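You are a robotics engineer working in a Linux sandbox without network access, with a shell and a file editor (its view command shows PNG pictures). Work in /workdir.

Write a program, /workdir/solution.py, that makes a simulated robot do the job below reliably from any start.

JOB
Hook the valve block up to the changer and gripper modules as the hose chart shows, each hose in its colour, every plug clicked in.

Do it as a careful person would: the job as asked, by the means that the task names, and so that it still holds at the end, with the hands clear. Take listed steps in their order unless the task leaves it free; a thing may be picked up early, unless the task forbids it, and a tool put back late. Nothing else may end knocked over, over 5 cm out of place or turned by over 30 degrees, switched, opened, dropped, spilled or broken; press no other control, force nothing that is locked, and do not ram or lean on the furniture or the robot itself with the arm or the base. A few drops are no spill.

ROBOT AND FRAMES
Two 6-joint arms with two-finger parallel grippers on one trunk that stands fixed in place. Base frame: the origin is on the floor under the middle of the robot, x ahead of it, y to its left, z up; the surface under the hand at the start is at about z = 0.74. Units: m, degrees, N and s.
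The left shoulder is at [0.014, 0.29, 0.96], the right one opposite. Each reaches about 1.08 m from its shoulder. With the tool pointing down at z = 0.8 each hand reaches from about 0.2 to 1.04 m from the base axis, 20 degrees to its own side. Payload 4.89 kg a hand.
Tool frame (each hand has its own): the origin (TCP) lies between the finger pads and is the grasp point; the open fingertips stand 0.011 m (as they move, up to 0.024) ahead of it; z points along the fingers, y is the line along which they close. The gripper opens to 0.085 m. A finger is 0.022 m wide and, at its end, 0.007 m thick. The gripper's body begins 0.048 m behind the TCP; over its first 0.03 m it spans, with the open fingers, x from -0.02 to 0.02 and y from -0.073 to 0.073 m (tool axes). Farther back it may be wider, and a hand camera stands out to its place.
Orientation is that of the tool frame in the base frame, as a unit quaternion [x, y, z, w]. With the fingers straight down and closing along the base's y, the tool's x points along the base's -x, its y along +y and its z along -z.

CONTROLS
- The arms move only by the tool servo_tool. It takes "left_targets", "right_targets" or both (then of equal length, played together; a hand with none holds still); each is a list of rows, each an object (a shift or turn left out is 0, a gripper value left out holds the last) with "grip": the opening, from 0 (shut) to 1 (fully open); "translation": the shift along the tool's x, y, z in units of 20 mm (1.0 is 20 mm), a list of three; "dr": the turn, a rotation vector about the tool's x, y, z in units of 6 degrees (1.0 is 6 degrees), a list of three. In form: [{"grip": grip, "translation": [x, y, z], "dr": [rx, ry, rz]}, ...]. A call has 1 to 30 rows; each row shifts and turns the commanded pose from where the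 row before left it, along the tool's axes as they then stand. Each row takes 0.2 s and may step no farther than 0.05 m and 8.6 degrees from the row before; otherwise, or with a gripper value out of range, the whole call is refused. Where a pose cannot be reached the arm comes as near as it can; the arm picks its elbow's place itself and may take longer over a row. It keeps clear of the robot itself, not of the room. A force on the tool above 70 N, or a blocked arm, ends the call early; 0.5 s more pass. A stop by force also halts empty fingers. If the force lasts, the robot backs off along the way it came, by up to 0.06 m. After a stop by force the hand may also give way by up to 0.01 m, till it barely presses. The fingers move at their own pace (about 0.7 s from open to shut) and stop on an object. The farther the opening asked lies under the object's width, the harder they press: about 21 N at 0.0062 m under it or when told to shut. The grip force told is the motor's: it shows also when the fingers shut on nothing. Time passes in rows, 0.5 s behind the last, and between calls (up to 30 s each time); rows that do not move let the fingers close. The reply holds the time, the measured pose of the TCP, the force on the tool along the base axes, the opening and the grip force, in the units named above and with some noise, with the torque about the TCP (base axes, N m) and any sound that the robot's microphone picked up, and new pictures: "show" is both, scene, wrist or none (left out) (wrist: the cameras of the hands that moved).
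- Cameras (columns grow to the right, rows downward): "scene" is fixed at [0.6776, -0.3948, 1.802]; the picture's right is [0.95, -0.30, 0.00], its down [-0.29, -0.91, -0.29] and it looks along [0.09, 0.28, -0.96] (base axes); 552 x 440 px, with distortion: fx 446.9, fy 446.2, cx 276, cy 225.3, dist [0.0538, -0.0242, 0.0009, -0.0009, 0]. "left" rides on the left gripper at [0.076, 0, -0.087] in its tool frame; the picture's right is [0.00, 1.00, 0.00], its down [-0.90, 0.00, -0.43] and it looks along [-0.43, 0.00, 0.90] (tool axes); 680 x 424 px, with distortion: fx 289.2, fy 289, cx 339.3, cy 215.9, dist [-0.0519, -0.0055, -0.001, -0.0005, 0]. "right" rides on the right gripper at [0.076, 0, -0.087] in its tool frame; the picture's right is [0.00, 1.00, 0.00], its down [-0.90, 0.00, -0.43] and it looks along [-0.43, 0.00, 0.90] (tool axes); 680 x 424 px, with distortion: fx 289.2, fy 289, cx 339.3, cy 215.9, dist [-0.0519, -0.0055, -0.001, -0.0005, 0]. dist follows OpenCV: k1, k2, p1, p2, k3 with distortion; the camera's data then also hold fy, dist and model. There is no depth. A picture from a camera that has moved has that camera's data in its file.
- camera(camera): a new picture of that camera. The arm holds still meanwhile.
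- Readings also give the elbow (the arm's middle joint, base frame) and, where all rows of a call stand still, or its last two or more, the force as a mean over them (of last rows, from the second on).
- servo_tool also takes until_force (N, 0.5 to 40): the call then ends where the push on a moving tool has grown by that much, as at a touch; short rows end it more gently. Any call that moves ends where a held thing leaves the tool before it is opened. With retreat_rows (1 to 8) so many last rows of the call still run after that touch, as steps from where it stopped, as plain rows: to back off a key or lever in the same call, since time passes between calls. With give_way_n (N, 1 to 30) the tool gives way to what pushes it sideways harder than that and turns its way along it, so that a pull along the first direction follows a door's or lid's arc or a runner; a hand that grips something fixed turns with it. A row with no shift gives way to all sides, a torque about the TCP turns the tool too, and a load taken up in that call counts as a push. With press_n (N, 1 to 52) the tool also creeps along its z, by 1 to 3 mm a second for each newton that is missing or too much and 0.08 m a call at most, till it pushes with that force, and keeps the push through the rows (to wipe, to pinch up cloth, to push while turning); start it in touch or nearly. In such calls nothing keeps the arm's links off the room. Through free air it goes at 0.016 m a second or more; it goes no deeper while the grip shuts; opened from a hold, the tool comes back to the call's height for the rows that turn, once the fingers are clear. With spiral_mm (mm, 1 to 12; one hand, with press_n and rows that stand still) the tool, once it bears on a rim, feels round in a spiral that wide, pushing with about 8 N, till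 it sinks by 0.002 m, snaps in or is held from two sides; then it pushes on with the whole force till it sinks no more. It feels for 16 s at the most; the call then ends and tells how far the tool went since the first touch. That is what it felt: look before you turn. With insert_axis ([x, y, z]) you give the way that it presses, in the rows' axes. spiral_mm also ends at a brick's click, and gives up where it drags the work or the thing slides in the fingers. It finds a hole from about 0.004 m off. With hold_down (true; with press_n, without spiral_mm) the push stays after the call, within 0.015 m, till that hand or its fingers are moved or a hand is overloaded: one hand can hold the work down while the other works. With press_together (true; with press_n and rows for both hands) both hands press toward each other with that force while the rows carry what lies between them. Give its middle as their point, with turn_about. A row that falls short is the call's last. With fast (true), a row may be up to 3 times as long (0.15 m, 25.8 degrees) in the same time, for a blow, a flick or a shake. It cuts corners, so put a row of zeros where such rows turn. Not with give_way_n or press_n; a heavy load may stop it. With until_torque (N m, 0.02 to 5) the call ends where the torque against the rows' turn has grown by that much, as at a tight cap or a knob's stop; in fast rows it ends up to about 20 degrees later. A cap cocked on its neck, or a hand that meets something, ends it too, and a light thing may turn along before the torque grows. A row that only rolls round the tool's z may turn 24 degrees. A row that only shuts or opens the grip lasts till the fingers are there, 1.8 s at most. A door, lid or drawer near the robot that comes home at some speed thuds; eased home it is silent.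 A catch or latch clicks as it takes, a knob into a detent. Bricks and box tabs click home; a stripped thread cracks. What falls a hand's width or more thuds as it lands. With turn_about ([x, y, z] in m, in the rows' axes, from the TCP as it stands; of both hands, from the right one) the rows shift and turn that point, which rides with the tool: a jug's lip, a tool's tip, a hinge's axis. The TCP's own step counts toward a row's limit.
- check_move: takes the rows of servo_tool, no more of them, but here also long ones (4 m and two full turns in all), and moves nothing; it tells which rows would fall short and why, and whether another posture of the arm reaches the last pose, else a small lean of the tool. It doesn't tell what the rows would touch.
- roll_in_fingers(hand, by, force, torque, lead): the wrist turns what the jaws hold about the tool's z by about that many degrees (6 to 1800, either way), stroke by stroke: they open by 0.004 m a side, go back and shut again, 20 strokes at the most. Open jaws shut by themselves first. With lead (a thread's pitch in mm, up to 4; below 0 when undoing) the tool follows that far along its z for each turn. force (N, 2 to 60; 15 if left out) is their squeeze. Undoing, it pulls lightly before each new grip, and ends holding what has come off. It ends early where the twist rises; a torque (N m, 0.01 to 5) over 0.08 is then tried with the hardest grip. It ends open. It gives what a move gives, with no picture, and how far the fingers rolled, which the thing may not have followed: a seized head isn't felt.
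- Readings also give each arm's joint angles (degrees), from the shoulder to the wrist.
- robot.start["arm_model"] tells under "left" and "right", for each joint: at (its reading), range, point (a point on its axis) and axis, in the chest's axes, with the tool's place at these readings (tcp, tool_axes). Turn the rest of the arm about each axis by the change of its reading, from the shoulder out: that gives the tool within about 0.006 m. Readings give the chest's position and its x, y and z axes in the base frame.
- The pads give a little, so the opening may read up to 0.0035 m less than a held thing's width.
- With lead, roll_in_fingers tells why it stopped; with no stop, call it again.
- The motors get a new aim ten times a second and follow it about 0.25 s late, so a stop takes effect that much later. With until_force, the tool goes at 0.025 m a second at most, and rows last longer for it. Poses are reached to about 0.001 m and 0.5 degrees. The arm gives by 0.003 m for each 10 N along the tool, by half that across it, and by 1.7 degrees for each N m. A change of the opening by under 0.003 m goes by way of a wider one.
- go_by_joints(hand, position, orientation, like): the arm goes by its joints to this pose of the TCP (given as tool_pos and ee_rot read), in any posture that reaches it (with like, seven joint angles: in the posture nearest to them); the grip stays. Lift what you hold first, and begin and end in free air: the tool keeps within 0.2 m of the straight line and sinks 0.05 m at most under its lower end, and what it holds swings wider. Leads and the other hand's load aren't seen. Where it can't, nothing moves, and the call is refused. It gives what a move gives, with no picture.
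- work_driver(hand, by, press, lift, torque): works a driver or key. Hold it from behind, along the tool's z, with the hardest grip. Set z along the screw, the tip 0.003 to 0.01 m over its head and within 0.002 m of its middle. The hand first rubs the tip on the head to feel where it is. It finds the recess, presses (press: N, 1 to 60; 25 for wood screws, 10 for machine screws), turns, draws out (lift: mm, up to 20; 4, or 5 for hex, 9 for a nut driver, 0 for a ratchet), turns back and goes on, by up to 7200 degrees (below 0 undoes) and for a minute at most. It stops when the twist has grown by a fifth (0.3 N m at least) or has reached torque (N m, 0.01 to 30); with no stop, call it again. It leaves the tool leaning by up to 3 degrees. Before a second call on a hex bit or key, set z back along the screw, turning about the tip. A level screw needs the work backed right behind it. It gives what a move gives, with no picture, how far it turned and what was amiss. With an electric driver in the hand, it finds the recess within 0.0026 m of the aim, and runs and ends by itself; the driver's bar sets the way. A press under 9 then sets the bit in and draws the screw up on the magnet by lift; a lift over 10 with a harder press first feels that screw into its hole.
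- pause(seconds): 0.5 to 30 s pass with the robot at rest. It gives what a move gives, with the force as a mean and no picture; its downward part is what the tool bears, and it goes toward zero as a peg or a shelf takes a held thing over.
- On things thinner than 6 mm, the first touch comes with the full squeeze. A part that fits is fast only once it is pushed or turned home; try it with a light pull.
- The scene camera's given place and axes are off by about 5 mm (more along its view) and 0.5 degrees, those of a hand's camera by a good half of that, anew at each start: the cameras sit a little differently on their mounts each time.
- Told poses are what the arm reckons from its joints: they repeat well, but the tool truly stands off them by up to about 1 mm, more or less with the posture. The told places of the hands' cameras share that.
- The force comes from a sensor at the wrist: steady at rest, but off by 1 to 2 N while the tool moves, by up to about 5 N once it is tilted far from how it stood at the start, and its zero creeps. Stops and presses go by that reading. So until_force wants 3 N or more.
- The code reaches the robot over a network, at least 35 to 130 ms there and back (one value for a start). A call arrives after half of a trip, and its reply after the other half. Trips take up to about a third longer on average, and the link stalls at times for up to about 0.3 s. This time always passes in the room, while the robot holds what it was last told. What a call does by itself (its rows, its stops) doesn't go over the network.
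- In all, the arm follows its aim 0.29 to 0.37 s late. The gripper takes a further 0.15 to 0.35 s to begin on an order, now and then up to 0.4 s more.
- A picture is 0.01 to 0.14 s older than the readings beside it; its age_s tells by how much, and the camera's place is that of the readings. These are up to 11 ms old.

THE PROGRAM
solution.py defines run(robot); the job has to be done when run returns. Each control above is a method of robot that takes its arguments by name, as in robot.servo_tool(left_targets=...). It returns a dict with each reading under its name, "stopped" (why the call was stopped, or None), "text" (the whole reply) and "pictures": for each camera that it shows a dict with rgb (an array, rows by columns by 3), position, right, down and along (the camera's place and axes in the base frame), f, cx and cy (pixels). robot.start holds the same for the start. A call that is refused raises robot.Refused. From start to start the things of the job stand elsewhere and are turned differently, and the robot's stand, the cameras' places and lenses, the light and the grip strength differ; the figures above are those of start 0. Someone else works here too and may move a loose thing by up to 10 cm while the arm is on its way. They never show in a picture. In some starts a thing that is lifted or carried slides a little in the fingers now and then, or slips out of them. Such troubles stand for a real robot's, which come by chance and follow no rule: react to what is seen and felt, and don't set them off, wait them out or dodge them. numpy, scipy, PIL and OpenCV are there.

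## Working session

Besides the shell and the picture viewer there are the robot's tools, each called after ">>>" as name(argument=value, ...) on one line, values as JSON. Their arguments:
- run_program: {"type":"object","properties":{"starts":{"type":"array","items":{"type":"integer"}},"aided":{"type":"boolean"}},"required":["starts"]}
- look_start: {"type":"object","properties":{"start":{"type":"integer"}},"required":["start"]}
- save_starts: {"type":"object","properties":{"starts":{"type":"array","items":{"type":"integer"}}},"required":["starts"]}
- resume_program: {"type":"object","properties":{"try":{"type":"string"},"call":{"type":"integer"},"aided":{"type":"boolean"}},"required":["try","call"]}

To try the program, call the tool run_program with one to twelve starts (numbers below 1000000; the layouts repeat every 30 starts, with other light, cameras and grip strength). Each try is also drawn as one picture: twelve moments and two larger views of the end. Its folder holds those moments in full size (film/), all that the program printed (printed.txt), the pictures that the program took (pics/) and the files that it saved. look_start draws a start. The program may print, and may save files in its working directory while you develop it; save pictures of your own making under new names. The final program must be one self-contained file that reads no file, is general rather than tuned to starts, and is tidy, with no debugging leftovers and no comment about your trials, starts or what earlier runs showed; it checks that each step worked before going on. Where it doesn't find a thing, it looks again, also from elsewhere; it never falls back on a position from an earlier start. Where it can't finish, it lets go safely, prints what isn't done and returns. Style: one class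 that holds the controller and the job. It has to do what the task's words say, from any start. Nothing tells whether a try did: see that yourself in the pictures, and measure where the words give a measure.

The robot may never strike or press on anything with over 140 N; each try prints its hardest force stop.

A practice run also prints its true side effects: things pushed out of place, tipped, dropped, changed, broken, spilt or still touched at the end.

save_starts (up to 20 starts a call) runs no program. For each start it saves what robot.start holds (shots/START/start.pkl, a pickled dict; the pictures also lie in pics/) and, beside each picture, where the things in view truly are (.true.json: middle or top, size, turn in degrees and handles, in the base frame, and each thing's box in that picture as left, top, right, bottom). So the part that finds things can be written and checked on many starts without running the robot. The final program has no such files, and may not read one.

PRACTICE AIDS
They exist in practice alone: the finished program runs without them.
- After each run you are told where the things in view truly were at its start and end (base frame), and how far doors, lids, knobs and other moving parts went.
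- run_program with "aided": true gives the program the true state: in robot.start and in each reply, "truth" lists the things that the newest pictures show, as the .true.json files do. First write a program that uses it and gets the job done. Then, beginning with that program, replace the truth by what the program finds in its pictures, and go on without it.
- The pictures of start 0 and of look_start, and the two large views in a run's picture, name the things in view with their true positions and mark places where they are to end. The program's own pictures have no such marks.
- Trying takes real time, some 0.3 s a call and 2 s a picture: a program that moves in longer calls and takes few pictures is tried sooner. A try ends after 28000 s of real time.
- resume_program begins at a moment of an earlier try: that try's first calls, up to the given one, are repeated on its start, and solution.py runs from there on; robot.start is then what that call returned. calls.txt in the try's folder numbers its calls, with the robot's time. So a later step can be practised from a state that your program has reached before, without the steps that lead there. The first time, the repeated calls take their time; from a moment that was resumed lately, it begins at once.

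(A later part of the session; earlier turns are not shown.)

```bash
cd /workdir; cat parts/70_job.py; cat dbg_base.py dbg_run.py; cat x_hang.py; cat mk.py ed.py
```

```text
    # --------------------------------------------------------------------- job

    def open_rows(self):
        return [row for row in self.chart if not all(port in self.seated for port in row[:2])]

    def awkwardness(self, scene, hose):
        """For each end of a hose, how hemmed in it is; and how much lies on top of the hose."""
        clutter = self.clutter(scene, hose)
        ends = []
        for plug in hose.ends:
            others = [end for end in hose.ends if end is not plug]
            room = self.room(scene, clutter | self.outline(scene, others, 0))
            free = self.finger_room(scene, room, plug.at - 0.005 * self.heading(plug.yaw), plug.yaw)
            ends.append(max(1 - free / 0.006, 0) + self.setbacks_at(plug.at))
        colours = self.sample(scene.maps, self.on_map(scene, hose.course))[:, :BRASS]
        covered = np.sum((colours.argmax(axis=1) != hose.colour) & (colours.max(axis=1) > 0.3))
        return ends, min(covered / 4, 1)

    def first_move(self, hose, row, hemmed):
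        """Cost, plug and port of the best way to begin a row with a hose as it lies."""
        moves = [(np.inf, None, None)]
        for (plug, other), (port, second) in product(permutations((hose.ends * 2)[:2]), permutations(row[:2])):
            span = np.linalg.norm((other.at - self.ports[port])[:2])
            travel = np.sign(self.ports[port, 1] - plug.at[1])
            if span < 0.52 and self.plug_grasp(plug, port) and self.plug_grasp(other, second):
                cost = 4 * max(span - 0.25, 0) + 1.5 * hemmed[hose.ends[0] is not plug]
                cost += 0.5 * ((plug.at[1] - other.at[1]) * (self.ports[port, 1] - self.ports[second, 1]) < 0)
                cost += 0.7 * (travel * (other.at[1] - plug.at[1]) > 0)
                moves.append((cost + 0.5 * hemmed[hose.ends[0] is plug and len(hemmed) - 1], plug, port))
        return min(moves, key=lambda move: move[0])

    def plan(self, hoses, rows, costs, buried):
        """Order of rows and hoses with the least laying aside; costs are those of a direct start."""
        @lru_cache(maxsize=None)
        def best(left, unused):
            aside = frozenset().union(*(buried[row] for row in rows if row not in left))
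            plans = [(6.0 * len(left), ())]
            for row, index in product(left, unused):
                if hoses[index].colour == row[2]:
                    rest = unused - {index}
                    now, later = costs[row, index]
                    cost = len(buried[row] & rest - aside)
                    cost += 0 if index in aside else now if len(left) == len(rows) else later
                    further, steps = best(left - {row}, rest)
                    plans.append((cost + further, ((row, index),) + steps))
            return min(plans)

        return best(frozenset(rows), frozenset(range(len(hoses))))[1]

    def begin_row(self):
        """Plugs in the first end of a hose, or lays a hose aside to prepare for that."""
        middle = (self.ports[0, 1] + self.ports[-1, 1]) / 2
        shift = 0.03 * self.random.uniform(-1, 1) * bool(self.setbacks)
        scene = self.survey({hand: middle + shift + 0.25 * side for hand, side in SIDE.items()},
                            range(len(COLOURS)))
        hoses, rows = scene.hoses, self.open_rows()
        states = [self.awkwardness(scene, hose) for hose in hoses]
        moves, costs = {}, {}
        for row, (index, hose) in product(rows, enumerate(hoses)):
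            if hose.colour == row[2]:
                hemmed, covered = states[index]
                moves[row, index] = self.first_move(hose, row, hemmed)
                costs[row, index] = (min(moves[row, index][0], 1.6) + 0.6 * covered + 3 * (len(hose.ends) == 1),
                                     min(self.first_move(hose, row, [0, 0])[0], 1.2))
        patient = self.moves_aside < 14
        buried = {row: frozenset(index for index, hose in enumerate(hoses) if patient and len(hose.ends) == 2
                                 and self.under_row(row, np.array([end.at for end in hose.ends])).any())
                  for row in rows}
        steps = self.plan(hoses, rows, costs, buried)
        if not steps:
            self.note_setback(np.zeros(3))
            raise RuntimeError("no hose of a wanted colour is in sight")
        row, index = steps[0]
        cost, plug, port = moves[row, index]
        blockers = buried[row] - {index}
        if blockers or plug is None or (cost > 1.6 and patient):
            index = min(blockers, key=lambda other: states[other][1], default=index)
            turn = next((count for count, step in enumerate(steps) if step[1] == index), len(steps) - 1)
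            earlier = [done for done in self.chart if done not in rows] + [step[0] for step in steps[:turn]]
            self.lay_aside(scene, hoses[index], earlier, self.ports[list(steps[turn][0][:2]), 1].mean())
            return
        self.strangers = [end for hose in hoses if hose is not hoses[index] for end in hose.ends]
        self.trailing = hoses[index].ends[hoses[index].ends[0] is plug and -1].at
        self.connect(plug, port)

    def finish_row(self, row):
        """Follows the hose from the row's seated plug, and plugs in its other end."""
        anchor, port = row[:2] if row[0] in self.seated else row[1::-1]
        between = (self.ports[anchor, 1] + self.trailing[1]) / 2
        hose = None
        for offset in (0, 0.1, -0.1):
            place = np.clip(between, *self.ports[anchor, 1] + [-0.15, 0.15]) + offset
            hand = "left" if place > 0 else "right"
            self.make_room(hand)
            seen = self.survey({hand: place}, [row[2]])
            found = next(hose for hose in seen.hoses if hose.ends[0].port == anchor)
            if len(found.ends) == 2 and (hose is None or found.certainty > hose.certainty):
                scene, hose = seen, found
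            if hose and hose.certainty > 3:
                break
        if hose is None:
            self.seats_in_doubt = True
            raise RuntimeError("the hose's other end is not in sight")
        plug = hose.ends[1]
        self.trailing = plug.at
        if not (self.plug_grasp(plug, port) and self.connect(plug, port, anchor)):
            done = [other for other in self.chart if other not in self.open_rows()]
            self.lay_aside(scene, hose, done, self.ports[port, 1])

    def check_seats(self):
        """Looks at every plug that should be seated, and pushes home one that stands out."""
        self.seats_in_doubt = False
        for ports in np.array_split(np.arange(len(self.ports)), 4):
            if not any(port in self.seated for port in ports):
                continue
            middle = self.ports[ports].mean(axis=0)
            hand = "left" if middle[1] > 0 else "right"
            self.make_room(hand)
            shot = self.look_from(hand, self.viewpoint(middle - 0.015 * AHEAD, 0.22, 0, 60), grip=1)
            for port in filter(self.seated.__contains__, ports.tolist()):
                socket, out = self.sockets[hand][port], np.arange(-0.002, 0.011, 0.0005)
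                parts = np.c_[socket[:3] - np.outer(SEATED + out, self.heading(socket[3])),
                              np.tile([socket[3], 0], (len(out), 1))]
                scores = self.agreement([shot], self.seated[port], self.plug_pattern(1.2), parts)
                self.seat_scores = (port, scores.max(), out[scores.argmax()])
                print("seat", self.seat_scores)

    def run(self):
        try:
            self.find_ports()
            self.chart = self.read_chart(self.calibrate("left") + self.calibrate("right"))
        except RuntimeError as trouble:
            print(f"Not done: no hose is connected, because {trouble}.")
            return
        for _ in range(70):
            try:
                self.recover()
                if self.seats_in_doubt or not self.open_rows():
                    self.check_seats()
                rows = self.open_rows()
                if not rows:
                    break
                begun = [row for row in rows if row[0] in self.seated or row[1] in self.seated]
                if begun:
                    self.finish_row(begun[0])
                else:
                    self.begin_row()
            except RuntimeError as trouble:
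                print(f"Trying again: {trouble}.")
        self.recover()
        self.move({hand: [self.rest_pose(hand)] for hand in SIDE}, grip=1)
        if self.open_rows():
            print("Not done: valves", *(self.chart.index(row) + 1 for row in self.open_rows()))


def run(robot):
    HoseJob(robot).run()


import pickle as _pk, time as _time
class _Rec:
    def __init__(s, r):
        s._r = r; s.start = r.start; s.Refused = r.Refused; s.log = [('start', {}, s._strip(r.start))]
    def _strip(s, d):
        d = dict(d)
        if d.get('pictures'): d['pictures'] = {k: {a: b for a, b in v.items() if a != 'rgb'} for k, v in d['pictures'].items()}
        return d
    def __getattr__(s, name):
        f = getattr(s._r, name)
        def call(**kw):
            out = f(**kw); s.log.append((name, kw, s._strip(out)))
            if len(s.log) % 20 == 0: s.save()
            return out
        return call
    def save(s): _pk.dump(s.log, open('log.pkl', 'wb'))
import builtins as _b, traceback as _tb, os as _os
_LOG=[]; _DIR=['.']
def print(*a):
    s=' '.join(str(x) for x in a); _LOG.append(s)
    if _J and not _J[0].replay: open('log.txt','a').write(s+'\n')
    elif _DIR[0]=='.': _b.print(s)
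_J=[]
def _f(x):
    if isinstance(x,Record):
        if hasattr(x,'ends'): return 'H['+','.join(_f(e) for e in x.ends)+f' c{x.certainty:.0f}]'
        if hasattr(x,'at'): return f"{'RYB'[x.colour]}({x.at[0]:.3f},{x.at[1]:.3f}"+(f",{x.at[2]:.4f}" if abs(x.at[2]-0.747)>1e-6 else '')+f" y{x.yaw:.0f}"+(f" p{x.pitch:.0f}" if getattr(x,'pitch',0) else '')+f" s{getattr(x,'score',0):.2f})"
        if hasattr(x,'hoses'): return f'scene({len(x.plugs)},{"".join(str(len(h.ends)) for h in x.hoses)},c{min([h.certainty for h in x.hoses],default=0):.1f})'
        return '#'
    if isinstance(x,np.ndarray): return str(np.round(x,4).tolist()).replace(' ','') if x.size<8 else '#'
    if isinstance(x,(float,np.floating)): return f'{x:.4f}'
    if isinstance(x,(list,tuple)): return '('+','.join(_f(e) for e in x)+')' if len(x)<10 else '#'
    if isinstance(x,dict): return '{'+','.join(f'{k}:{_f(v)}' for k,v in x.items())+'}' if len(x)<4 else '#'
    return '#' if callable(x) else str(x)
def _n(s): return len(s.robot.log)-1 if not s.replay else s.robot.i
def _wrap(name,pre,post):
    if not hasattr(HoseJob,name): return
    f=getattr(HoseJob,name)
    def g(s,*a,**k):
        if pre: print(f'[{_n(s)}]',name,*(pre(s,a) if callable(pre) else [_f(x) for x in a]))
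        out=f(s,*a,**k)
        if post: print(f'  [{_n(s)}]',name,post(s,a,out) if callable(post) else _f(out))
        return out
    setattr(HoseJob,name,g)
_pan=HoseJob.panorama
def _p(s,*a,**k): s._views=_pan(s,*a,**k); return s._views
HoseJob.panorama=_p
def _sv(s,a,sc):
    V=s._views; src=np.argmin([np.abs(sc.ground[...,1]-v.eye[1])+~v.seen for v in V],axis=0)
    im=sum(v.rgb*(src==k)[...,None] for k,v in enumerate(V)); im=np.uint8(np.clip(im*150/np.median(im[sc.seen]),0,255))[:,:,::-1].copy()
    cv2.imwrite(f'{_DIR[0]}/sv_{_n(s):03d}.jpg',im)
    _pk.dump([(h.colour,s.on_map(sc,h.course),[s.on_map(sc,e.at) for e in h.ends]) for h in sc.hoses],open(f'{_DIR[0]}/sv_{_n(s):03d}.pkl','wb'))
    return _f(sc)
_wrap('connect',1,0); _wrap('lay_aside',lambda s,a:[_f(a[1])],0); _wrap('survey',0,_sv); _wrap('locate_part',0,1); _wrap('crowding',0,1)
_wrap('read_chart',0,lambda s,a,o:''.join('ABCD.........EFGHJ'[r[1]]+'ryb'[r[2]] for r in o))
_wrap('held_plug',0,lambda s,a,o:f'{_f(o[0]-a[2])} tilt {o[1]:.0f} was {a[3]:.0f}')
_wrap('take',0,lambda s,a,o:f"{a[0]} {_f(a[1])} op {s.opening(a[0])} F {s.force(a[0])}")
_wrap('push',0,lambda s,a,o:f"{o:.4f} {s.heard} F {s.force(a[0])}")
_wrap('laying_paths',0,lambda s,a,o:_f(a[3][0]) if len(o)==1 else None)
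_pr=print
def print(*a):
    if a[-1] is not None: _pr(*a)
    if sum(l.startswith('Trying') for l in _LOG)>9: raise KeyboardInterrupt
def run(robot,replay=False):
    r=robot if replay else _Rec(robot); j=HoseJob(r); j.replay=replay; _J[:]=[j]
    try: j.run()
    except KeyboardInterrupt: pass
    except Exception: _pr(_tb.format_exc()); _b.print(_tb.format_exc()[-600:])
    finally:
        if not replay: r.save(); _b.print(len(j.seated),'seated; aside',j.moves_aside,'|',' '.join(l[14:60] for l in _LOG if l.startswith('Trying'))[:400])

def hoist(self, hand, port, held, tilt, landing, spy):
    start=self.aim[hand].copy()
    other='right' if hand=='left' else 'left'
    def snap(tag):
        if not spy: return
        o=self.robot.camera(camera=other); cv2.imwrite(f'spy_{len(self.robot.log):03d}_{tag}.jpg',o['pictures'][other]['rgb'][:,:,::-1])
        print(tag,_f(self.aim[hand]),[(t['name'][:1],t['centre']) for t in o.get('truth',[]) if 'plug' in t['name'] and (t['centre'][2]>0.79)])
    above=self.facing(hand,port,held,tilt,0.011,0.028*UP)
    H=BENCH+0.52
    top=np.r_[min(start[0],0.80),start[1],H,0,55,0]
    mid=(start+top)/2; mid[0]=min(start[0],0.84)
    self.carry(hand,self.backed(start,0.02),mid,step=0.03); snap('mid')
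    self.carry(hand,top,step=0.03); snap('top'); snap('top2')
    L=np.r_[landing,BENCH]
    d=(above[:3]-L)*[1,1,0]; D=np.linalg.norm(d); d/=D; yaw=np.degrees(np.arctan2(d[1],d[0]))
    over=np.r_[L[:2]+0.06*self.heading(yaw/2)[:2],H,yaw/2,55,0]
    self.carry(hand,over,step=0.025,rest=3); snap('over')
    path=[]
    end=self.backed(above,CARRY-above[2])
    for k,a in enumerate(np.radians([15,30,45,60])):
        r=0.47-0.03*k/3
        p=L+min(r*np.sin(a),D-0.02)*d+r*np.cos(a)*UP
        f=(k+1)/5
        path.append(np.r_[p,yaw/2*(1-f**2),55+(end[4]-55)*f,0])
    self.carry(hand,path[0],step=0.02); snap('a15')
    self.carry(hand,path[1],step=0.02); snap('a30')
    self.carry(hand,*path[2:],step=0.025); snap('a60')
    self.carry(hand,end,above,step=0.025,rest=1,show='wrist')
def xrun(self):
    self.find_ports(); self.calibrate('left'); self.calibrate('right')
    self.chart=[(4+i,m,c) for i,(m,c) in enumerate(zip((1,0,3,2,14,13,17,15,16),(2,0,1,2,0,1,2,0,1)))]
    mid=(self.ports[0,1]+self.ports[-1,1])/2
    if mid<-0.03: seq=[(2,(0.808,-0.036),2,(0.64,-0.08)),(0,(0.862,0.125),0,(0.64,-0.02)),(1,(0.858,0.171),9,(0.64,0.2)),(1,(0.953,0.393),3,(0.64,-0.1))]
    else: seq=[(0,(0.825,0.116),8,(0.64,-0.24)),(2,(0.836,0.029),2,(0.64,-0.02)),(0,(0.839,0.2),0,(0.64,0.05)),(1,(0.785,0.263),9,(0.64,0.25))]
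    bring=HoseJob.bring; hp=HoseJob.held_plug
    def held_plug(s,hand,colour,held,tilt):
        o=hp(s,hand,colour,held,tilt); return held,tilt,o[2]
    HoseJob.held_plug=held_plug
    for n,(c,xy,port,landing) in enumerate(seq):
      try:
        self.recover()
        sc=self.survey({h:mid+0.25*s for h,s in SIDE.items()},[c])
        plug=min((p for p in sc.plugs if p.colour==c),key=lambda p:np.linalg.norm(p.at[:2]-xy))
        self.strangers=[p for p in sc.plugs]
        def mr(hand):
            other='right' if hand=='left' else 'left'
            p=np.array([0.55,-0.62*SIDE[hand],1.08,75*SIDE[hand],50,0])
            if np.linalg.norm(self.aim[other]-p)>1: self.go(other,p)
        self.make_room=mr
        HoseJob.bring=lambda s,h,p,held,tilt,anchor: hoist(s,h,p,held,tilt,landing,n<3)
        self.setbacks=[plug.at]*3
        ok=self.connect(plug,port)
        self.setbacks=[]
        HoseJob.bring=bring; del self.make_room
        if not ok: continue
        self.trailing=np.r_[landing,BENCH]
        self.finish_row(next(r for r in self.chart if port in r[:2]))
      except RuntimeError as e: print('Trying again:',e)
    self.recover(); self.survey({h:mid+0.25*s for h,s in SIDE.items()},[])
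HoseJob.run=xrun
import sys,glob
src=''.join(open(f).read() for f in sorted(glob.glob('/workdir/parts/*.py')))
open('/workdir/job.py','w').write(src)
for f in sys.argv[1:]: src+=open(f).read()
if len(sys.argv)>1 and sys.argv[1]=='/dev/null' or len(sys.argv)>1: open('/workdir/solution.py','w').write(src)
compile(src,'x','exec')
def sub(f,a,b):
    f='/workdir/parts/'+[x for x in __import__('os').listdir('/workdir/parts') if x.startswith(f)][0] if f[0].isdigit() else f
    s=open(f).read(); assert s.count(a)==1,(f,a,s.count(a)); open(f,'w').write(s.replace(a,b))
def method(f,name,text):
    import re
    f='/workdir/parts/'+[x for x in __import__('os').listdir('/workdir/parts') if x.startswith(f)][0]
    s=open(f).read()
    m=re.search(r'(    @staticmethod\n)?    def '+name+r'\(.*?(?=\n    @staticmethod|\n    def |\n    # ---|\n\ndef |\Z)',s,re.S)
    assert m,name
    open(f,'w').write(s[:m.start()]+text.lstrip('\n')+s[m.end():] if text.strip() else s[:m.start()]+s[m.end()+1:])
```

```bash
cd /workdir; cat parts/30_ports.py parts/40_chart.py; cat rp.py sv.py lg.sh t_plan.py dev.py; ls runs; ls shots | head -50
```

```text
    # ------------------------------------------------------------------- ports

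    def viewpoint(self, target, distance, yaw, elevation, side=0.0):
        """Pose from which the hand's camera sees a target just short of the fingertips."""
        eye = target - distance * self.heading(yaw, -elevation) + side * self.heading(yaw + 90)
        return self.placed(CAMERA, eye, yaw, 78 - elevation)

    def ring_response(self, view):
        """How much each pixel of an upright view looks like the middle of a brass ring."""
        half = int(0.013 / view.pitch)
        radius = np.hypot(*np.mgrid[-half:half + 1, -half:half + 1]) * view.pitch

        def mean(image, inner, outer):
            kernel = np.clip(np.minimum(radius - inner, outer - radius) / view.pitch + 0.5, 0, 1)
            return cv2.filter2D(image, -1, np.float32(kernel / kernel.sum()))

        red, green, blue = cv2.split(view.rgb)
        warmth = (red + green) / 2 - blue
        ring = mean(red, 0.0035, 0.0075)
        warmer = mean(warmth, 0.0035, 0.008) - mean(warmth, 0.0085, 0.012)
        darker = ring - mean(red, -1, 0.0025)
        return np.sqrt(np.maximum(warmer, 0) * np.maximum(darker, 0)) / (ring + 20)

    @staticmethod
    def peaks(response, least, apart):
        """Local maxima as (column, row), to a fraction of a pixel, the strongest first."""
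        top = (response >= cv2.dilate(response, np.ones((apart, apart)))) & (response > least)
        row, column = np.add(np.nonzero(top[1:-1, 1:-1]), 1)
        found = []
        for down, across in ((0, 1), (1, 0)):
            before, after = (response[row + k * down, column + k * across] for k in (-1, 1))
            bend = np.maximum(2 * response[row, column] - before - after, 1e-9)
            found.append((row if down else column) + (after - before) / bend / 2)
        return np.transpose(found)[np.argsort(-response[row, column])]

    def ring_row(self, shot, depth):
        """Points on the lines of sight to the longest row of rings, from left to right."""
        view = self.rectify([shot], np.array([depth, shot.eye[1], BENCH + 0.04]),
                            -LEFT, -UP, (1.1, 0.16), 0.001)
        response = self.ring_response(view)
        found = self.peaks(response, 0.5 * response.max(), 15)[:40]
        best = found[:0]
        for one, other in combinations(found, 2):
            run, rise = other - one
            if abs(run) > 100 and abs(rise / run) < 0.08:
                off = found[:, 1] - one[1] - (found[:, 0] - one[0]) * rise / run
                best = max(best, found[np.abs(off) < 2.5], key=len)
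        return self.locate(view, best[np.argsort(best[:, 0])])

    @staticmethod
    def meeting_point(eyes, points):
        """Point nearest to the lines of sight from eyes through points."""
        rays = np.subtract(points, eyes)
        rays /= np.linalg.norm(rays, axis=1, keepdims=True)
        across = np.eye(3) - rays[:, :, None] * rays[:, None]
        return np.linalg.solve(across.sum(axis=0), np.einsum("kij,kj->i", across, eyes))

    def sightings(self, shot, ports):
        """Which of the ports show in a shot, and at what pixels."""
        across = (ports[-1] - ports[0]) * [1, 1, 0]
        width = np.linalg.norm(across)
        view = self.rectify([shot], (ports[0] + ports[-1]) / 2, across / width, -UP,
                            (width + 0.06, 0.06), 0.0005)
        whole = cv2.erode(np.uint8(view.seen), np.ones((45, 45)))
        found = self.locate(view, self.peaks(self.ring_response(view) * whole, 0.2, 41))
        gap, nearest = cKDTree(found).query(ports)
        seen = np.nonzero((gap < 0.014) & (np.linalg.norm(ports - shot.eye, axis=1) < 0.36))[0]
        return seen, self.project(shot, found[nearest[seen]])

    def find_ports(self):
        """Finds the row of ports, and parts it into the blocks by its gaps."""
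        self.make_room("left")
        for depth, middle in product((0.9, 0.84, 0.96), (0.0, 0.08, -0.08)):
            target = np.array([depth, middle, BENCH + 0.04])
            shots = [self.look_from("left", self.viewpoint(target, 0.43, 0, elevation), grip=1)
                     for elevation in (44, 22)]
            rows = [self.ring_row(shot, depth) for shot in shots]
            if len(rows[0]) != len(rows[1]) or len(rows[0]) < 6:
                continue
            ports = np.array([self.meeting_point([shot.eye for shot in shots], pair)
                              for pair in zip(*rows)])
            gaps = np.linalg.norm(np.diff(ports, axis=0), axis=1)
            block = np.r_[0, np.cumsum(gaps > 1.3 * np.median(gaps))]
            if block[-1] == 2 and 2 * np.sum(block == 1) == len(ports):
                self.ports, self.block = ports, block
                return
        raise RuntimeError("the ports were not found")

    def calibrate(self, hand):
        """Looks at the hand's half of the ports from several sides, and fits both the camera's
        seat on the hand and the places of the ports as this arm reckons them."""
        self.make_room(hand)
        half = len(self.ports) // 2
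        own = self.ports[:half] if hand == "left" else self.ports[half:]
        middle = own.mean(axis=0)
        poses = [self.viewpoint(middle, 0.26, yaw, elevation)
                 for yaw, elevation in ((0, 60), (36, 42), (-36, 42), (0, 28))]
        poses += [self.viewpoint((middle + end) / 2, 0.19, 0, 45) for end in own[[0, -1]]]
        shots = [self.look_from(hand, pose, grip=1) for pose in poses if self.reaches(hand, pose)]
        sightings = [self.sightings(shot, self.ports) for shot in shots]
        if sum(len(seen) >= 4 for seen, _ in sightings) < 4:
            raise RuntimeError(f"the {hand} camera could not make out the ports")

        members = [np.nonzero(self.block == block)[0] for block in range(3)]
        middles = np.array([self.ports[member].mean(axis=0) for member in members])
        place = np.concatenate([member - member.mean() for member in members])
        pitch = np.median(np.linalg.norm(np.diff(self.ports, axis=0), axis=1))
        spread = np.r_[[0.005] * 3, [0.006] * 3, [0.02] * 9, [3.0] * 3, 0.001]

        def layout(values):
            along = self.heading(values[15:18] - 90)[self.block] * (pitch + values[18])
            return (middles + values[6:15].reshape(3, 3))[self.block] + place[:, None] * along

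        def misfit(values):
            ports = layout(values)
            errors = [(self.project(self.remounted(shot, values[:6]), ports[seen]) - pixels) / 0.3
                      for shot, (seen, pixels) in zip(shots, sightings)]
            return np.r_[np.concatenate(errors).ravel(), values / spread]

        values = least_squares(misfit, np.zeros(19), x_scale=spread, loss="soft_l1").x
        self.mount[hand] = values[:6]
        self.sockets[hand] = np.c_[layout(values), values[15:18][self.block]]
        own[:] = layout(values)[:half] if hand == "left" else layout(values)[half:]
        return [self.remounted(shot, values[:6]) for shot in shots]

    # ------------------------------------------------------------------- chart

    @staticmethod
    def glyph(patch):
        """The leftmost dark letter that lies wholly in a patch, scaled to a common size."""
        grey = patch.mean(axis=2)
        paper = np.percentile(grey, 75)
        ink = np.clip((paper - grey) / (paper - np.percentile(grey, 2) + 1), 0, 1)
        _, _, boxes, _ = cv2.connectedComponentsWithStats(np.uint8(ink > 0.45))
        boxes = [box for box in boxes[1:] if 0.4 < box[3] / len(grey) < 0.97 and box[0] > 0]
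        if not boxes:
            raise RuntimeError("a letter can't be read")
        left, top, width, height, _ = min(boxes, key=lambda box: box[0])
        letter = cv2.resize(ink[top:top + height, left:left + width], (16, 24),
                            interpolation=cv2.INTER_AREA)
        letter = cv2.GaussianBlur(letter, (0, 0), 1.0).ravel()
        return (letter - letter.mean()) / letter.std()

    def port_label(self, port, shots):
        """The letter over a port, from the shot that shows it largest."""
        middle = self.ports[port] + 0.018 * UP
        views = [self.rectify([shot], middle, -LEFT, -UP, (0.03, 0.02), 0.0002) for shot in shots]
        views = [view for view in views if view.seen.all()]
        if not views:
            raise RuntimeError("a port's label was not in sight")
        view = max(views, key=lambda view: (middle - view.eye)[0] / np.linalg.norm(middle - view.eye) ** 2.5)
        return self.glyph(view.rgb)

    def chart_lines(self, shot, count):
        """Colour of the bar and letter beside it for each line of the chart, from the top."""
        view = self.rectify([shot], shot.eye + 0.35 * shot.axes[2] - 0.1 * shot.axes[1],
                            -shot.axes[0], -shot.axes[1], (0.6, 0.32), 0.0006)
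        bars = []
        for colour in range(len(COLOURS)):
            mask = np.uint8(self.colour_maps(view)[..., colour] > 0.5)
            for outline in cv2.findContours(mask, cv2.RETR_EXTERNAL, cv2.CHAIN_APPROX_NONE)[0]:
                (x, y), sides, _ = cv2.minAreaRect(outline)
                if max(sides) > 5 * min(sides) > 40 and cv2.contourArea(outline) > 0.7 * np.prod(sides):
                    points = outline[:, 0]
                    ends = [points[np.abs(points[:, 0] - end) < 6].mean(axis=0)
                            for end in (points[:, 0].min(), points[:, 0].max())]
                    bars.append((y, colour, ends))
        if len(bars) != count:
            raise RuntimeError("the chart is not wholly in sight")
        bars.sort(key=lambda bar: bar[0])
        square = [(x, 40 + 80 * line) for line in range(count) for x in (-800, -20)]
        warp, _ = cv2.findHomography(np.concatenate([ends for _, _, ends in bars]), np.float32(square))
        letters = cv2.warpPerspective(view.rgb, warp, (180, 80 * count), flags=cv2.INTER_CUBIC)
        return [(colour, self.glyph(letters[80 * line:80 * line + 80]))
                for line, (_, colour, _) in enumerate(bars)]

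    def read_chart(self, shots):
        """Gives (valve port, module port, colour) for each line, by matching the chart's letters
        with the labels on the modules."""
        valves, modules = np.nonzero(self.block == 1)[0], np.nonzero(self.block != 1)[0]
        labels = np.array([self.port_label(port, shots) for port in modules])
        self.make_room("left")
        likeness, readings = 0, []
        for side, back, tilt in product((0, 0.04, -0.04), (0.075, 0.11), (64, 56)):
            eye = self.ports[valves].mean(axis=0) + [-back, side, 0.22]
            shot = self.look_from("left", self.placed(CAMERA, eye, 0, tilt), grip=1)
            try:
                colours, letters = zip(*self.chart_lines(shot, len(valves)))
            except RuntimeError:
                continue
            likeness = likeness + (letters - np.mean(letters, axis=0)) @ (labels - labels.mean(axis=0)).T
            _, order = linear_sum_assignment(likeness, maximize=True)
            reading = list(zip(valves.tolist(), modules[order].tolist(), colours))
            if reading in readings:
                return reading
            readings.append(reading)
        raise RuntimeError("the chart could not be read")
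# replay a run with the present code: python rp.py run [stop] [quiet]
import sys,os
from dev import *
g={}
exec(open('job.py').read()+open('dbg_base.py').read()+open('dbg_run.py').read(),g)
run=sys.argv[1]; r=Replay(run,int(sys.argv[2]) if len(sys.argv)>2 else None)
if len(sys.argv)>3: g['_DIR'][0]='runs/'+run
else: g['cv2']=type('C',(),{**{k:staticmethod(getattr(cv2,k)) if callable(getattr(cv2,k)) else getattr(cv2,k) for k in dir(cv2) if not k.startswith('_')},'imwrite':staticmethod(lambda *a:0)}); g['_pk']=type('P',(),{'dump':staticmethod(lambda *a:0)})
try: g['run'](r,True)
except Done: pass
if len(sys.argv)>3: open(f'runs/{run}/log2.txt','w').write('\n'.join(g['_LOG']))
# python sv.py run first last [cols scale trace]
import sys,glob,cv2,numpy as np,pickle,os
from dev import tile
run,a,b=sys.argv[1],int(sys.argv[2]),int(sys.argv[3]); cols=int(sys.argv[4]) if len(sys.argv)>4 else 3; sc=float(sys.argv[5]) if len(sys.argv)>5 else 0.5
ims=[]
for f in sorted(glob.glob(f'runs/{run}/sv_*.jpg')):
    n=int(f[-7:-4])
    if a<=n<=b:
        im=cv2.imread(f)
        if len(sys.argv)>6:
            for c,course,ends in pickle.load(open(f[:-3]+'pkl','rb')):
                cv2.polylines(im,[np.int32(course+2)],False,(255,255,255),1)
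                for e in ends: cv2.circle(im,np.int32(e).tolist(),12,(0,255,0),1)
        im=cv2.resize(im[:420,40:1112],None,fx=sc,fy=sc,interpolation=cv2.INTER_AREA); cv2.putText(im,str(n),(5,20),0,0.6,(0,255,0),2); ims.append(im)
cv2.imwrite('tmp/a.png',tile(ims,cols))
#!/bin/bash
# compact log
sed -E 's/ stopped in row.*//; s/scene\([^)]*\) H/H/; s/\(\([0-9,()]*\)\)//; s/,0\.7470//g; s/\[-0\.5[0-9]*, [-0-9.]*, 0\.8[0-9]*\]//; s/([0-9]\.[0-9]{3})[0-9]/\1/g; s/np.float64//g' runs/$1/log.txt | cut -c1-${2:-150}
from dev import *
S=pickle.load(open('tmp/views.pkl','rb'))
class R: start=pickle.load(open('shots/0/start.pkl','rb'))
for s,(V,*rest) in S.items():
    j=HoseJob(R); j.ports,j.block,j.sockets,j.mount=rest; j.make_room=lambda h:None
    j.chart=[(4+i,m,c) for i,(m,c) in enumerate(zip((1,0,3,2,14,13,17,15,16),(2,0,1,2,0,1,2,0,1)))]
    j.panorama=lambda p:V
    f=j.plan
    def plan(hoses,*a):
        t=time.time(); st=f(hoses,*a); print(s,round(time.time()-t,1),[(row[0]-3,'RYB'[row[2]],round(float(hoses[i].ends[0].at[1]-j.ports[8,1]),2)) for row,i in st]); return st
    j.plan=plan
    j.connect=lambda *a:print('connect',a[0].at,a[1])
    def cl(hand,hold,yaw): print('aside',hand,hold.at,hold.lengths,yaw,sys._getframe(1).f_locals['place'],sys._getframe(1).f_locals['_']); raise Done()
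    j.close_look=cl
    t=time.time()
    try: j.begin_row()
    except Done: pass
    except RuntimeError as e: print(e)
    print(round(time.time()-t,1))
import pickle,glob,json,cv2,numpy as np,importlib,os,sys,time
import job
from job import *
np.set_printoptions(suppress=True,precision=4,linewidth=170)
class Lazy(dict):
    def __missing__(s,k):
        if k=='rgb': return cv2.imread(s['file'])[:,:,::-1].copy()
        raise KeyError(k)
def load(run):
    d=run if run.startswith('runs') else 'runs/'+run
    log=pickle.load(open(d+'/log.pkl','rb'))
    files={c:sorted(glob.glob(f'{d}/pics/*_{c}.png'),key=lambda f:int(os.path.basename(f).split('_')[0])) for c in('left','right','scene')}
    for name,kw,out in log:
        for c in list(out.get('pictures') or {}):
            p=out['pictures'][c]=Lazy(out['pictures'][c]); p['file']=files[c].pop(0) if files[c] else None
    return log
class Done(BaseException): pass
class Replay:
    class Refused(Exception): pass
    def __init__(s,run,stop=None,strict=True):
        s.log=load(run); s.start=s.log[0][2]; s.i=0; s.stop=stop or len(s.log); s.strict=strict
    def __getattr__(s,name):
        def call(**kw):
            s.i+=1
            if s.i>=min(s.stop,len(s.log)): raise Done()
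            n,k,out=s.log[s.i]
            if n!=name or set(k)!=set(kw):
                print('DIVERGED at',s.i,n,list(k),name,list(kw)); raise Done()
            return out
        return call
def pics(log,hand=None):
    return [(c,p) for n,k,o in log[1:] for c,p in (o.get('pictures') or {}).items() if hand in(None,c)]
def u8(a): return np.clip(a,0,255).astype(np.uint8)
def save(name,rgb): cv2.imwrite(name,np.ascontiguousarray(u8(rgb)[:,:,::-1]))
def tile(ims,cols):
    h=max(i.shape[0] for i in ims); w=max(i.shape[1] for i in ims); out=[]
    for i in ims:
        c=np.zeros((h,w,3),np.uint8); c[:i.shape[0],:i.shape[1]]=u8(i if i.ndim==3 else np.dstack([i]*3)); out.append(c)
    while len(out)%cols: out.append(np.zeros((h,w,3),np.uint8))
    return np.vstack([np.hstack(out[i:i+cols]) for i in range(0,len(out),cols)])
def big(a,s): return cv2.resize(np.ascontiguousarray(a),None,fx=s,fy=s,interpolation=cv2.INTER_CUBIC if s>1 else cv2.INTER_AREA)
if os.path.exists('/workdir/tmp/a.png'): os.remove('/workdir/tmp/a.png')
003_start0
004_start0
005_start0
006_start0
007_start1
007_start19
007_start21
007_start4
008_start0
008_start11
008_start14
008_start2
008_start5
008_start8
009_start0
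009_start5
010_start0
010_start5
0
1
10
11
12
13
14
15
16
17
18
19
2
20
21
22
23
24
25
26
27
28
29
3
4
5
6
7
8
9
```

View /workdir/start0/pics/000_scene.png

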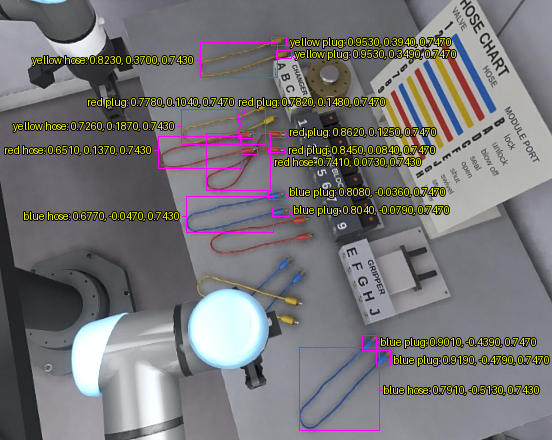

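```bash
cd /workdir; ls runs/010_start0 | head -40; bash lg.sh 010_start0 | head -70; python sv.py 010_start0 0 400 2 0.7
```

```text
calls.txt
film
film.png
log.pkl
log.txt
pics
printed.txt
solution.py
spy_027_mid.jpg
spy_029_top.jpg
spy_030_top2.jpg
spy_032_over.jpg
spy_034_a15.jpg
spy_036_a30.jpg
spy_038_a60.jpg
spy_069_mid.jpg
spy_071_top.jpg
spy_072_top2.jpg
spy_074_over.jpg
spy_076_a15.jpg
spy_078_a30.jpg
spy_080_a60.jpg
spy_110_mid.jpg
spy_112_top.jpg
spy_113_top2.jpg
spy_115_over.jpg
spy_117_a15.jpg
spy_119_a30.jpg
spy_121_a60.jpg
sv_018.jpg
sv_018.pkl
sv_046.jpg
sv_046.pkl
sv_060.jpg
sv_060.pkl
sv_088.jpg
sv_088.pkl
sv_101.jpg
sv_101.pkl
sv_129.jpg
  [18] survey scene(18,222,c17.2)
[18] connect B(0.809,-0.036 y-7 s0.87) 2
  [21] locate_part B(0.810,-0.036,0.745 y-4 p-2 s0.81)
  [21] crowding 0
  [24] take left [0.796,-0.035,0.766,-4.464,20.0,0.0] op 0.014 F [-0.1 -0.3  0.7]
mid [0.796,-0.035,1.013,-2.334,37.606,0.168] [('b', [0.813, -0.036, 0.998])]
top [0.796,-0.035,1.260,0.046,55.013,-0.088] [('b', [0.817, -0.034, 1.25]), ('b', [0.728, -0.002, 0.793])]
top2 [0.796,-0.035,1.260,0.046,55.013,-0.088] [('b', [0.817, -0.034, 1.25]), ('b', [0.733, -0.004, 0.791])]
over [0.694,-0.053,1.260,25.753,55.219,0.184] [('b', [0.713, -0.044, 1.25])]
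a15 [0.714,0.016,1.193,25.306,47.912,-0.169] [('b', [0.731, 0.025, 1.181])]
a30 [0.780,0.101,1.138,22.057,41.018,-0.026] [('b', [0.797, 0.109, 1.123])]
a60 [0.848,0.188,0.960,9.345,27.024,0.062] [('b', [0.861, 0.191, 0.941])]
  [38] held_plug [0.000,0.0,0.000] tilt 24 was 20
  [40] push 0.009  F [ 4.2 -1.3 -0.8]
  [41] push 0.014 snap F [-2.9 -0.6  1.9]
  [46] survey scene(16,1122,c15.1)
[46] connect B(0.758,-0.063 y-70 s0.81) 7 2
  [49] locate_part B(0.758,-0.062,0.746 y-69 p-1 s0.80)
  [49] crowding 0
  [52] take right [0.753,-0.05,0.767,-69.336,20.0,0.0] op 0.014 F [ 0.8 -1.4  0. ]
  [53] held_plug [-0.000,-0.0,-0.0] tilt 20 was 20
  [55] push 0.008  F [ 2.9  0.4 -0.6]
  [56] push 0.011 snap F [-0.3 -0.9  0.8]
  [60] survey scene(16,222,c18.6)
[60] connect R(0.863,0.123 y-23 s0.80) 0
  [63] locate_part R(0.863,0.124,0.746 y-21 p-1 s0.83)
  [63] crowding 0
  [66] take left [0.850,0.128,0.767,-20.870,20.0,0.0] op 0.014 F [-0.6 -0.2 -0.1]
mid [0.839,0.128,1.013,-10.581,37.439,0.097] [('r', [0.857, 0.125, 0.997])]
top [0.8,0.128,1.259,0.046,55.013,-0.088] [('r', [0.822, 0.129, 1.249]), ('r', [0.797, 0.08, 0.806])]
top2 [0.8,0.128,1.259,0.046,55.013,-0.088] [('r', [0.822, 0.129, 1.249]), ('r', [0.81, 0.082, 0.806])]
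over [0.693,0.006,1.26,26.616,55.220,-0.018] [('r', [0.713, 0.017, 1.25]), ('r', [0.722, -0.039, 0.806])]
a15 [0.713,0.077,1.193,25.435,47.811,0.024] [('r', [0.732, 0.087, 1.18])]
a30 [0.777,0.163,1.138,22.351,41.139,-0.085] [('r', [0.795, 0.172, 1.123])]
a60 [0.847,0.258,0.96,9.692,26.904,-0.048] [('r', [0.861, 0.261, 0.94])]
  [80] held_plug [0.000,-0.0,0.000] tilt 23 was 20
  [82] push 0.007  F [ 1.5 -1.  -0.2]
  [83] push 0.014 snap F [ 0.3 -0.7  1.5]
  [88] survey scene(13,222,c10.4)
[88] connect R(0.724,0.030 y-124 s0.88) 5 0
  [90] locate_part R(0.724,0.030,0.746 y-122 p-3 s0.75)
  [90] crowding 0
  [93] take left [0.731,0.040,0.767,-122.086,20.0,0.0] op 0.014 F [ 0.1  0.4 -0.3]
  [94] held_plug [-0.000,-0.0,-0.000] tilt 18 was 20
  [96] push 0.006  F [ 0.8 -1.2 -1.4]
  [97] push 0.015 snap F [-1.  -0.5  2.6]
  [101] survey scene(14,222,c10.1)
[101] connect Y(0.859,0.171 y14 s0.73) 9
  [104] locate_part Y(0.859,0.171,0.746 y12 p1 s0.79)
  [104] crowding 0
  [107] take left [0.846,0.168,0.767,11.595,20.0,0.0] op 0.014 F [-0.5  0.  -0.1]
mid [0.840,0.169,1.013,5.666,37.428,0.024] []
top [0.799,0.168,1.260,-0.134,54.962,0.134] []
top2 [0.799,0.168,1.260,-0.134,54.962,0.134] []
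over [0.694,0.173,1.260,-25.430,55.029,0.058] []
a15 [0.717,0.105,1.194,-24.571,48.000,0.145] []
a30 [0.785,0.021,1.138,-21.180,41.170,-0.035] []
a60 [0.847,-0.054,0.959,-9.153,26.970,-0.082] []
  [121] held_plug [0.000,0.0,0.000] tilt 25 was 20
  [123] push 0.006  F [ 2.1 -1.5 -0.4]
  [124] push 0.014 snap F [-2.1  0.1  1.2]
  [129] survey scene(14,1222,c10.1)
[129] connect Y(0.747,0.174 y72 s0.85) 13 9
  [132] locate_part Y(0.746,0.174,0.749 y72 p-14 s0.73)
  [132] crowding 330
  [133] locate_part Y(0.746,0.174,0.749 y72 p-14 s0.68)
  [133] crowding 282
[133] lay_aside H[Y(0.918,-0.084,0.744 y0 s0.00),Y(0.747,0.174 y72 s0.85) c10]
Trying again: there is no way to lay the hose aside
  [135] survey scene(13,222,c16.2)
```

View /workdir/tmp/a.png

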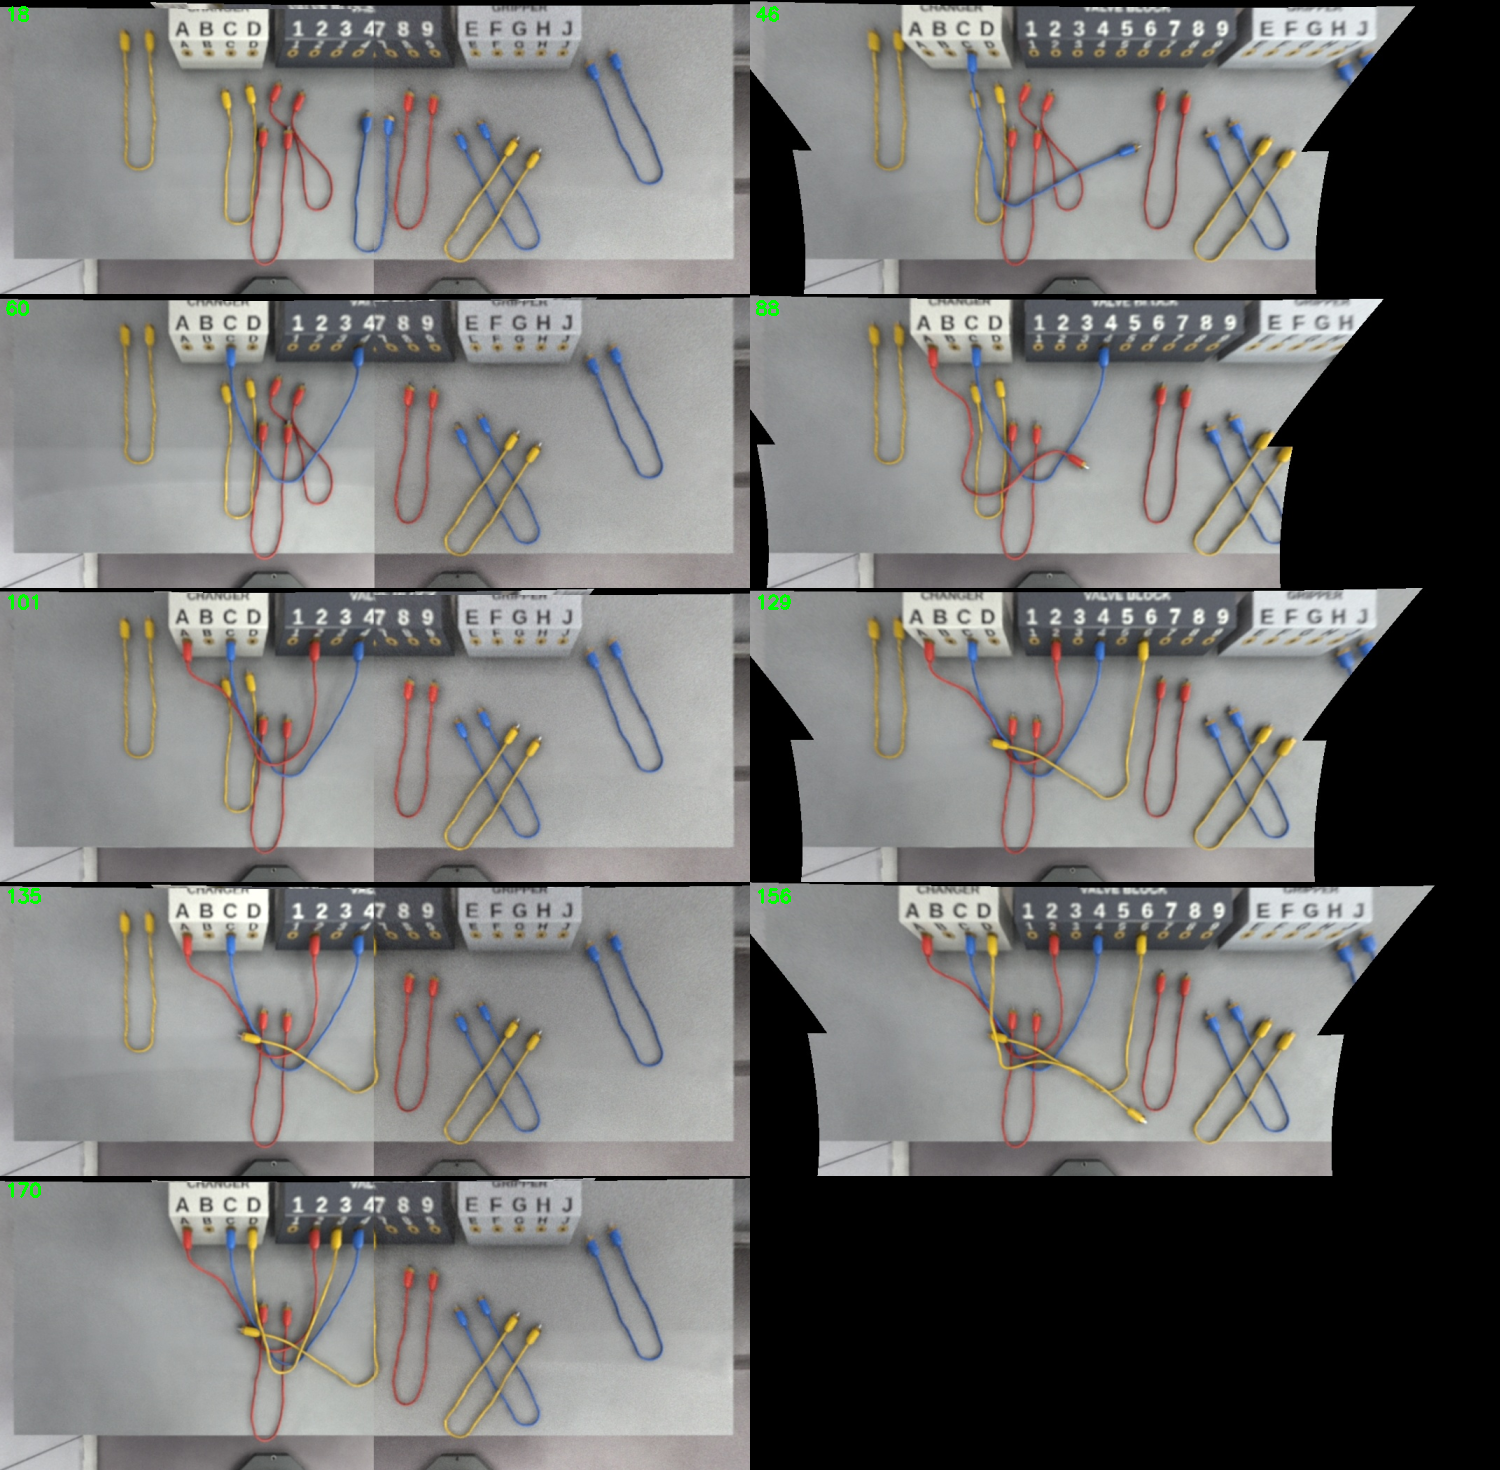

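```bash
cd /workdir; bash lg.sh 010_start5 | grep -E "connect|Trying|lay_aside|crowding"; tail -3 runs/010_start5/calls.txt | cut -c1-200;  tail -2 runs/010_start0/calls.txt | cut -c1-200; ls -l --time-style=full-iso runs/010_start5/sv_*.jpg | awk '{print $7,$9}'; python sv.py 010_start5 0 400 2 0.7
```

```text
[18] connect R(0.825,0.115 y-4 s0.88) 8
  [21] crowding 0
Trying again: a move ended early: out of reach
[35] connect B(0.836,0.029 y-4 s0.78) 2
  [38] crowding 0
[63] connect B(0.709,-0.011 y-87 s0.84) 7 2
  [65] crowding 0
[76] connect R(0.839,0.199 y-14 s0.85) 0
  [79] crowding 0
[104] connect R(0.648,0.105 y-100 s0.85) 5 0
  [106] crowding 0
[117] connect Y(0.785,0.257 y8 s0.83) 9
  [120] crowding 0
[138] connect Y(0.617,0.155 y127 s0.75) 13 9
  [141] crowding 0
150 315.0 s servo_tool
151 318.1 s servo_tool
152 319.9 s servo_tool
169 360.6 s servo_tool
170 362.4 s servo_tool
15:03:29.527040908 runs/010_start5/sv_018.jpg
15:05:34.135035312 runs/010_start5/sv_035.jpg
15:07:37.220866313 runs/010_start5/sv_063.jpg
15:08:39.847167339 runs/010_start5/sv_076.jpg
15:10:50.060672654 runs/010_start5/sv_104.jpg
15:12:08.059017622 runs/010_start5/sv_117.jpg
15:13:59.675866495 runs/010_start5/sv_138.jpg
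15:15:02.647480368 runs/010_start5/sv_152.jpg
```

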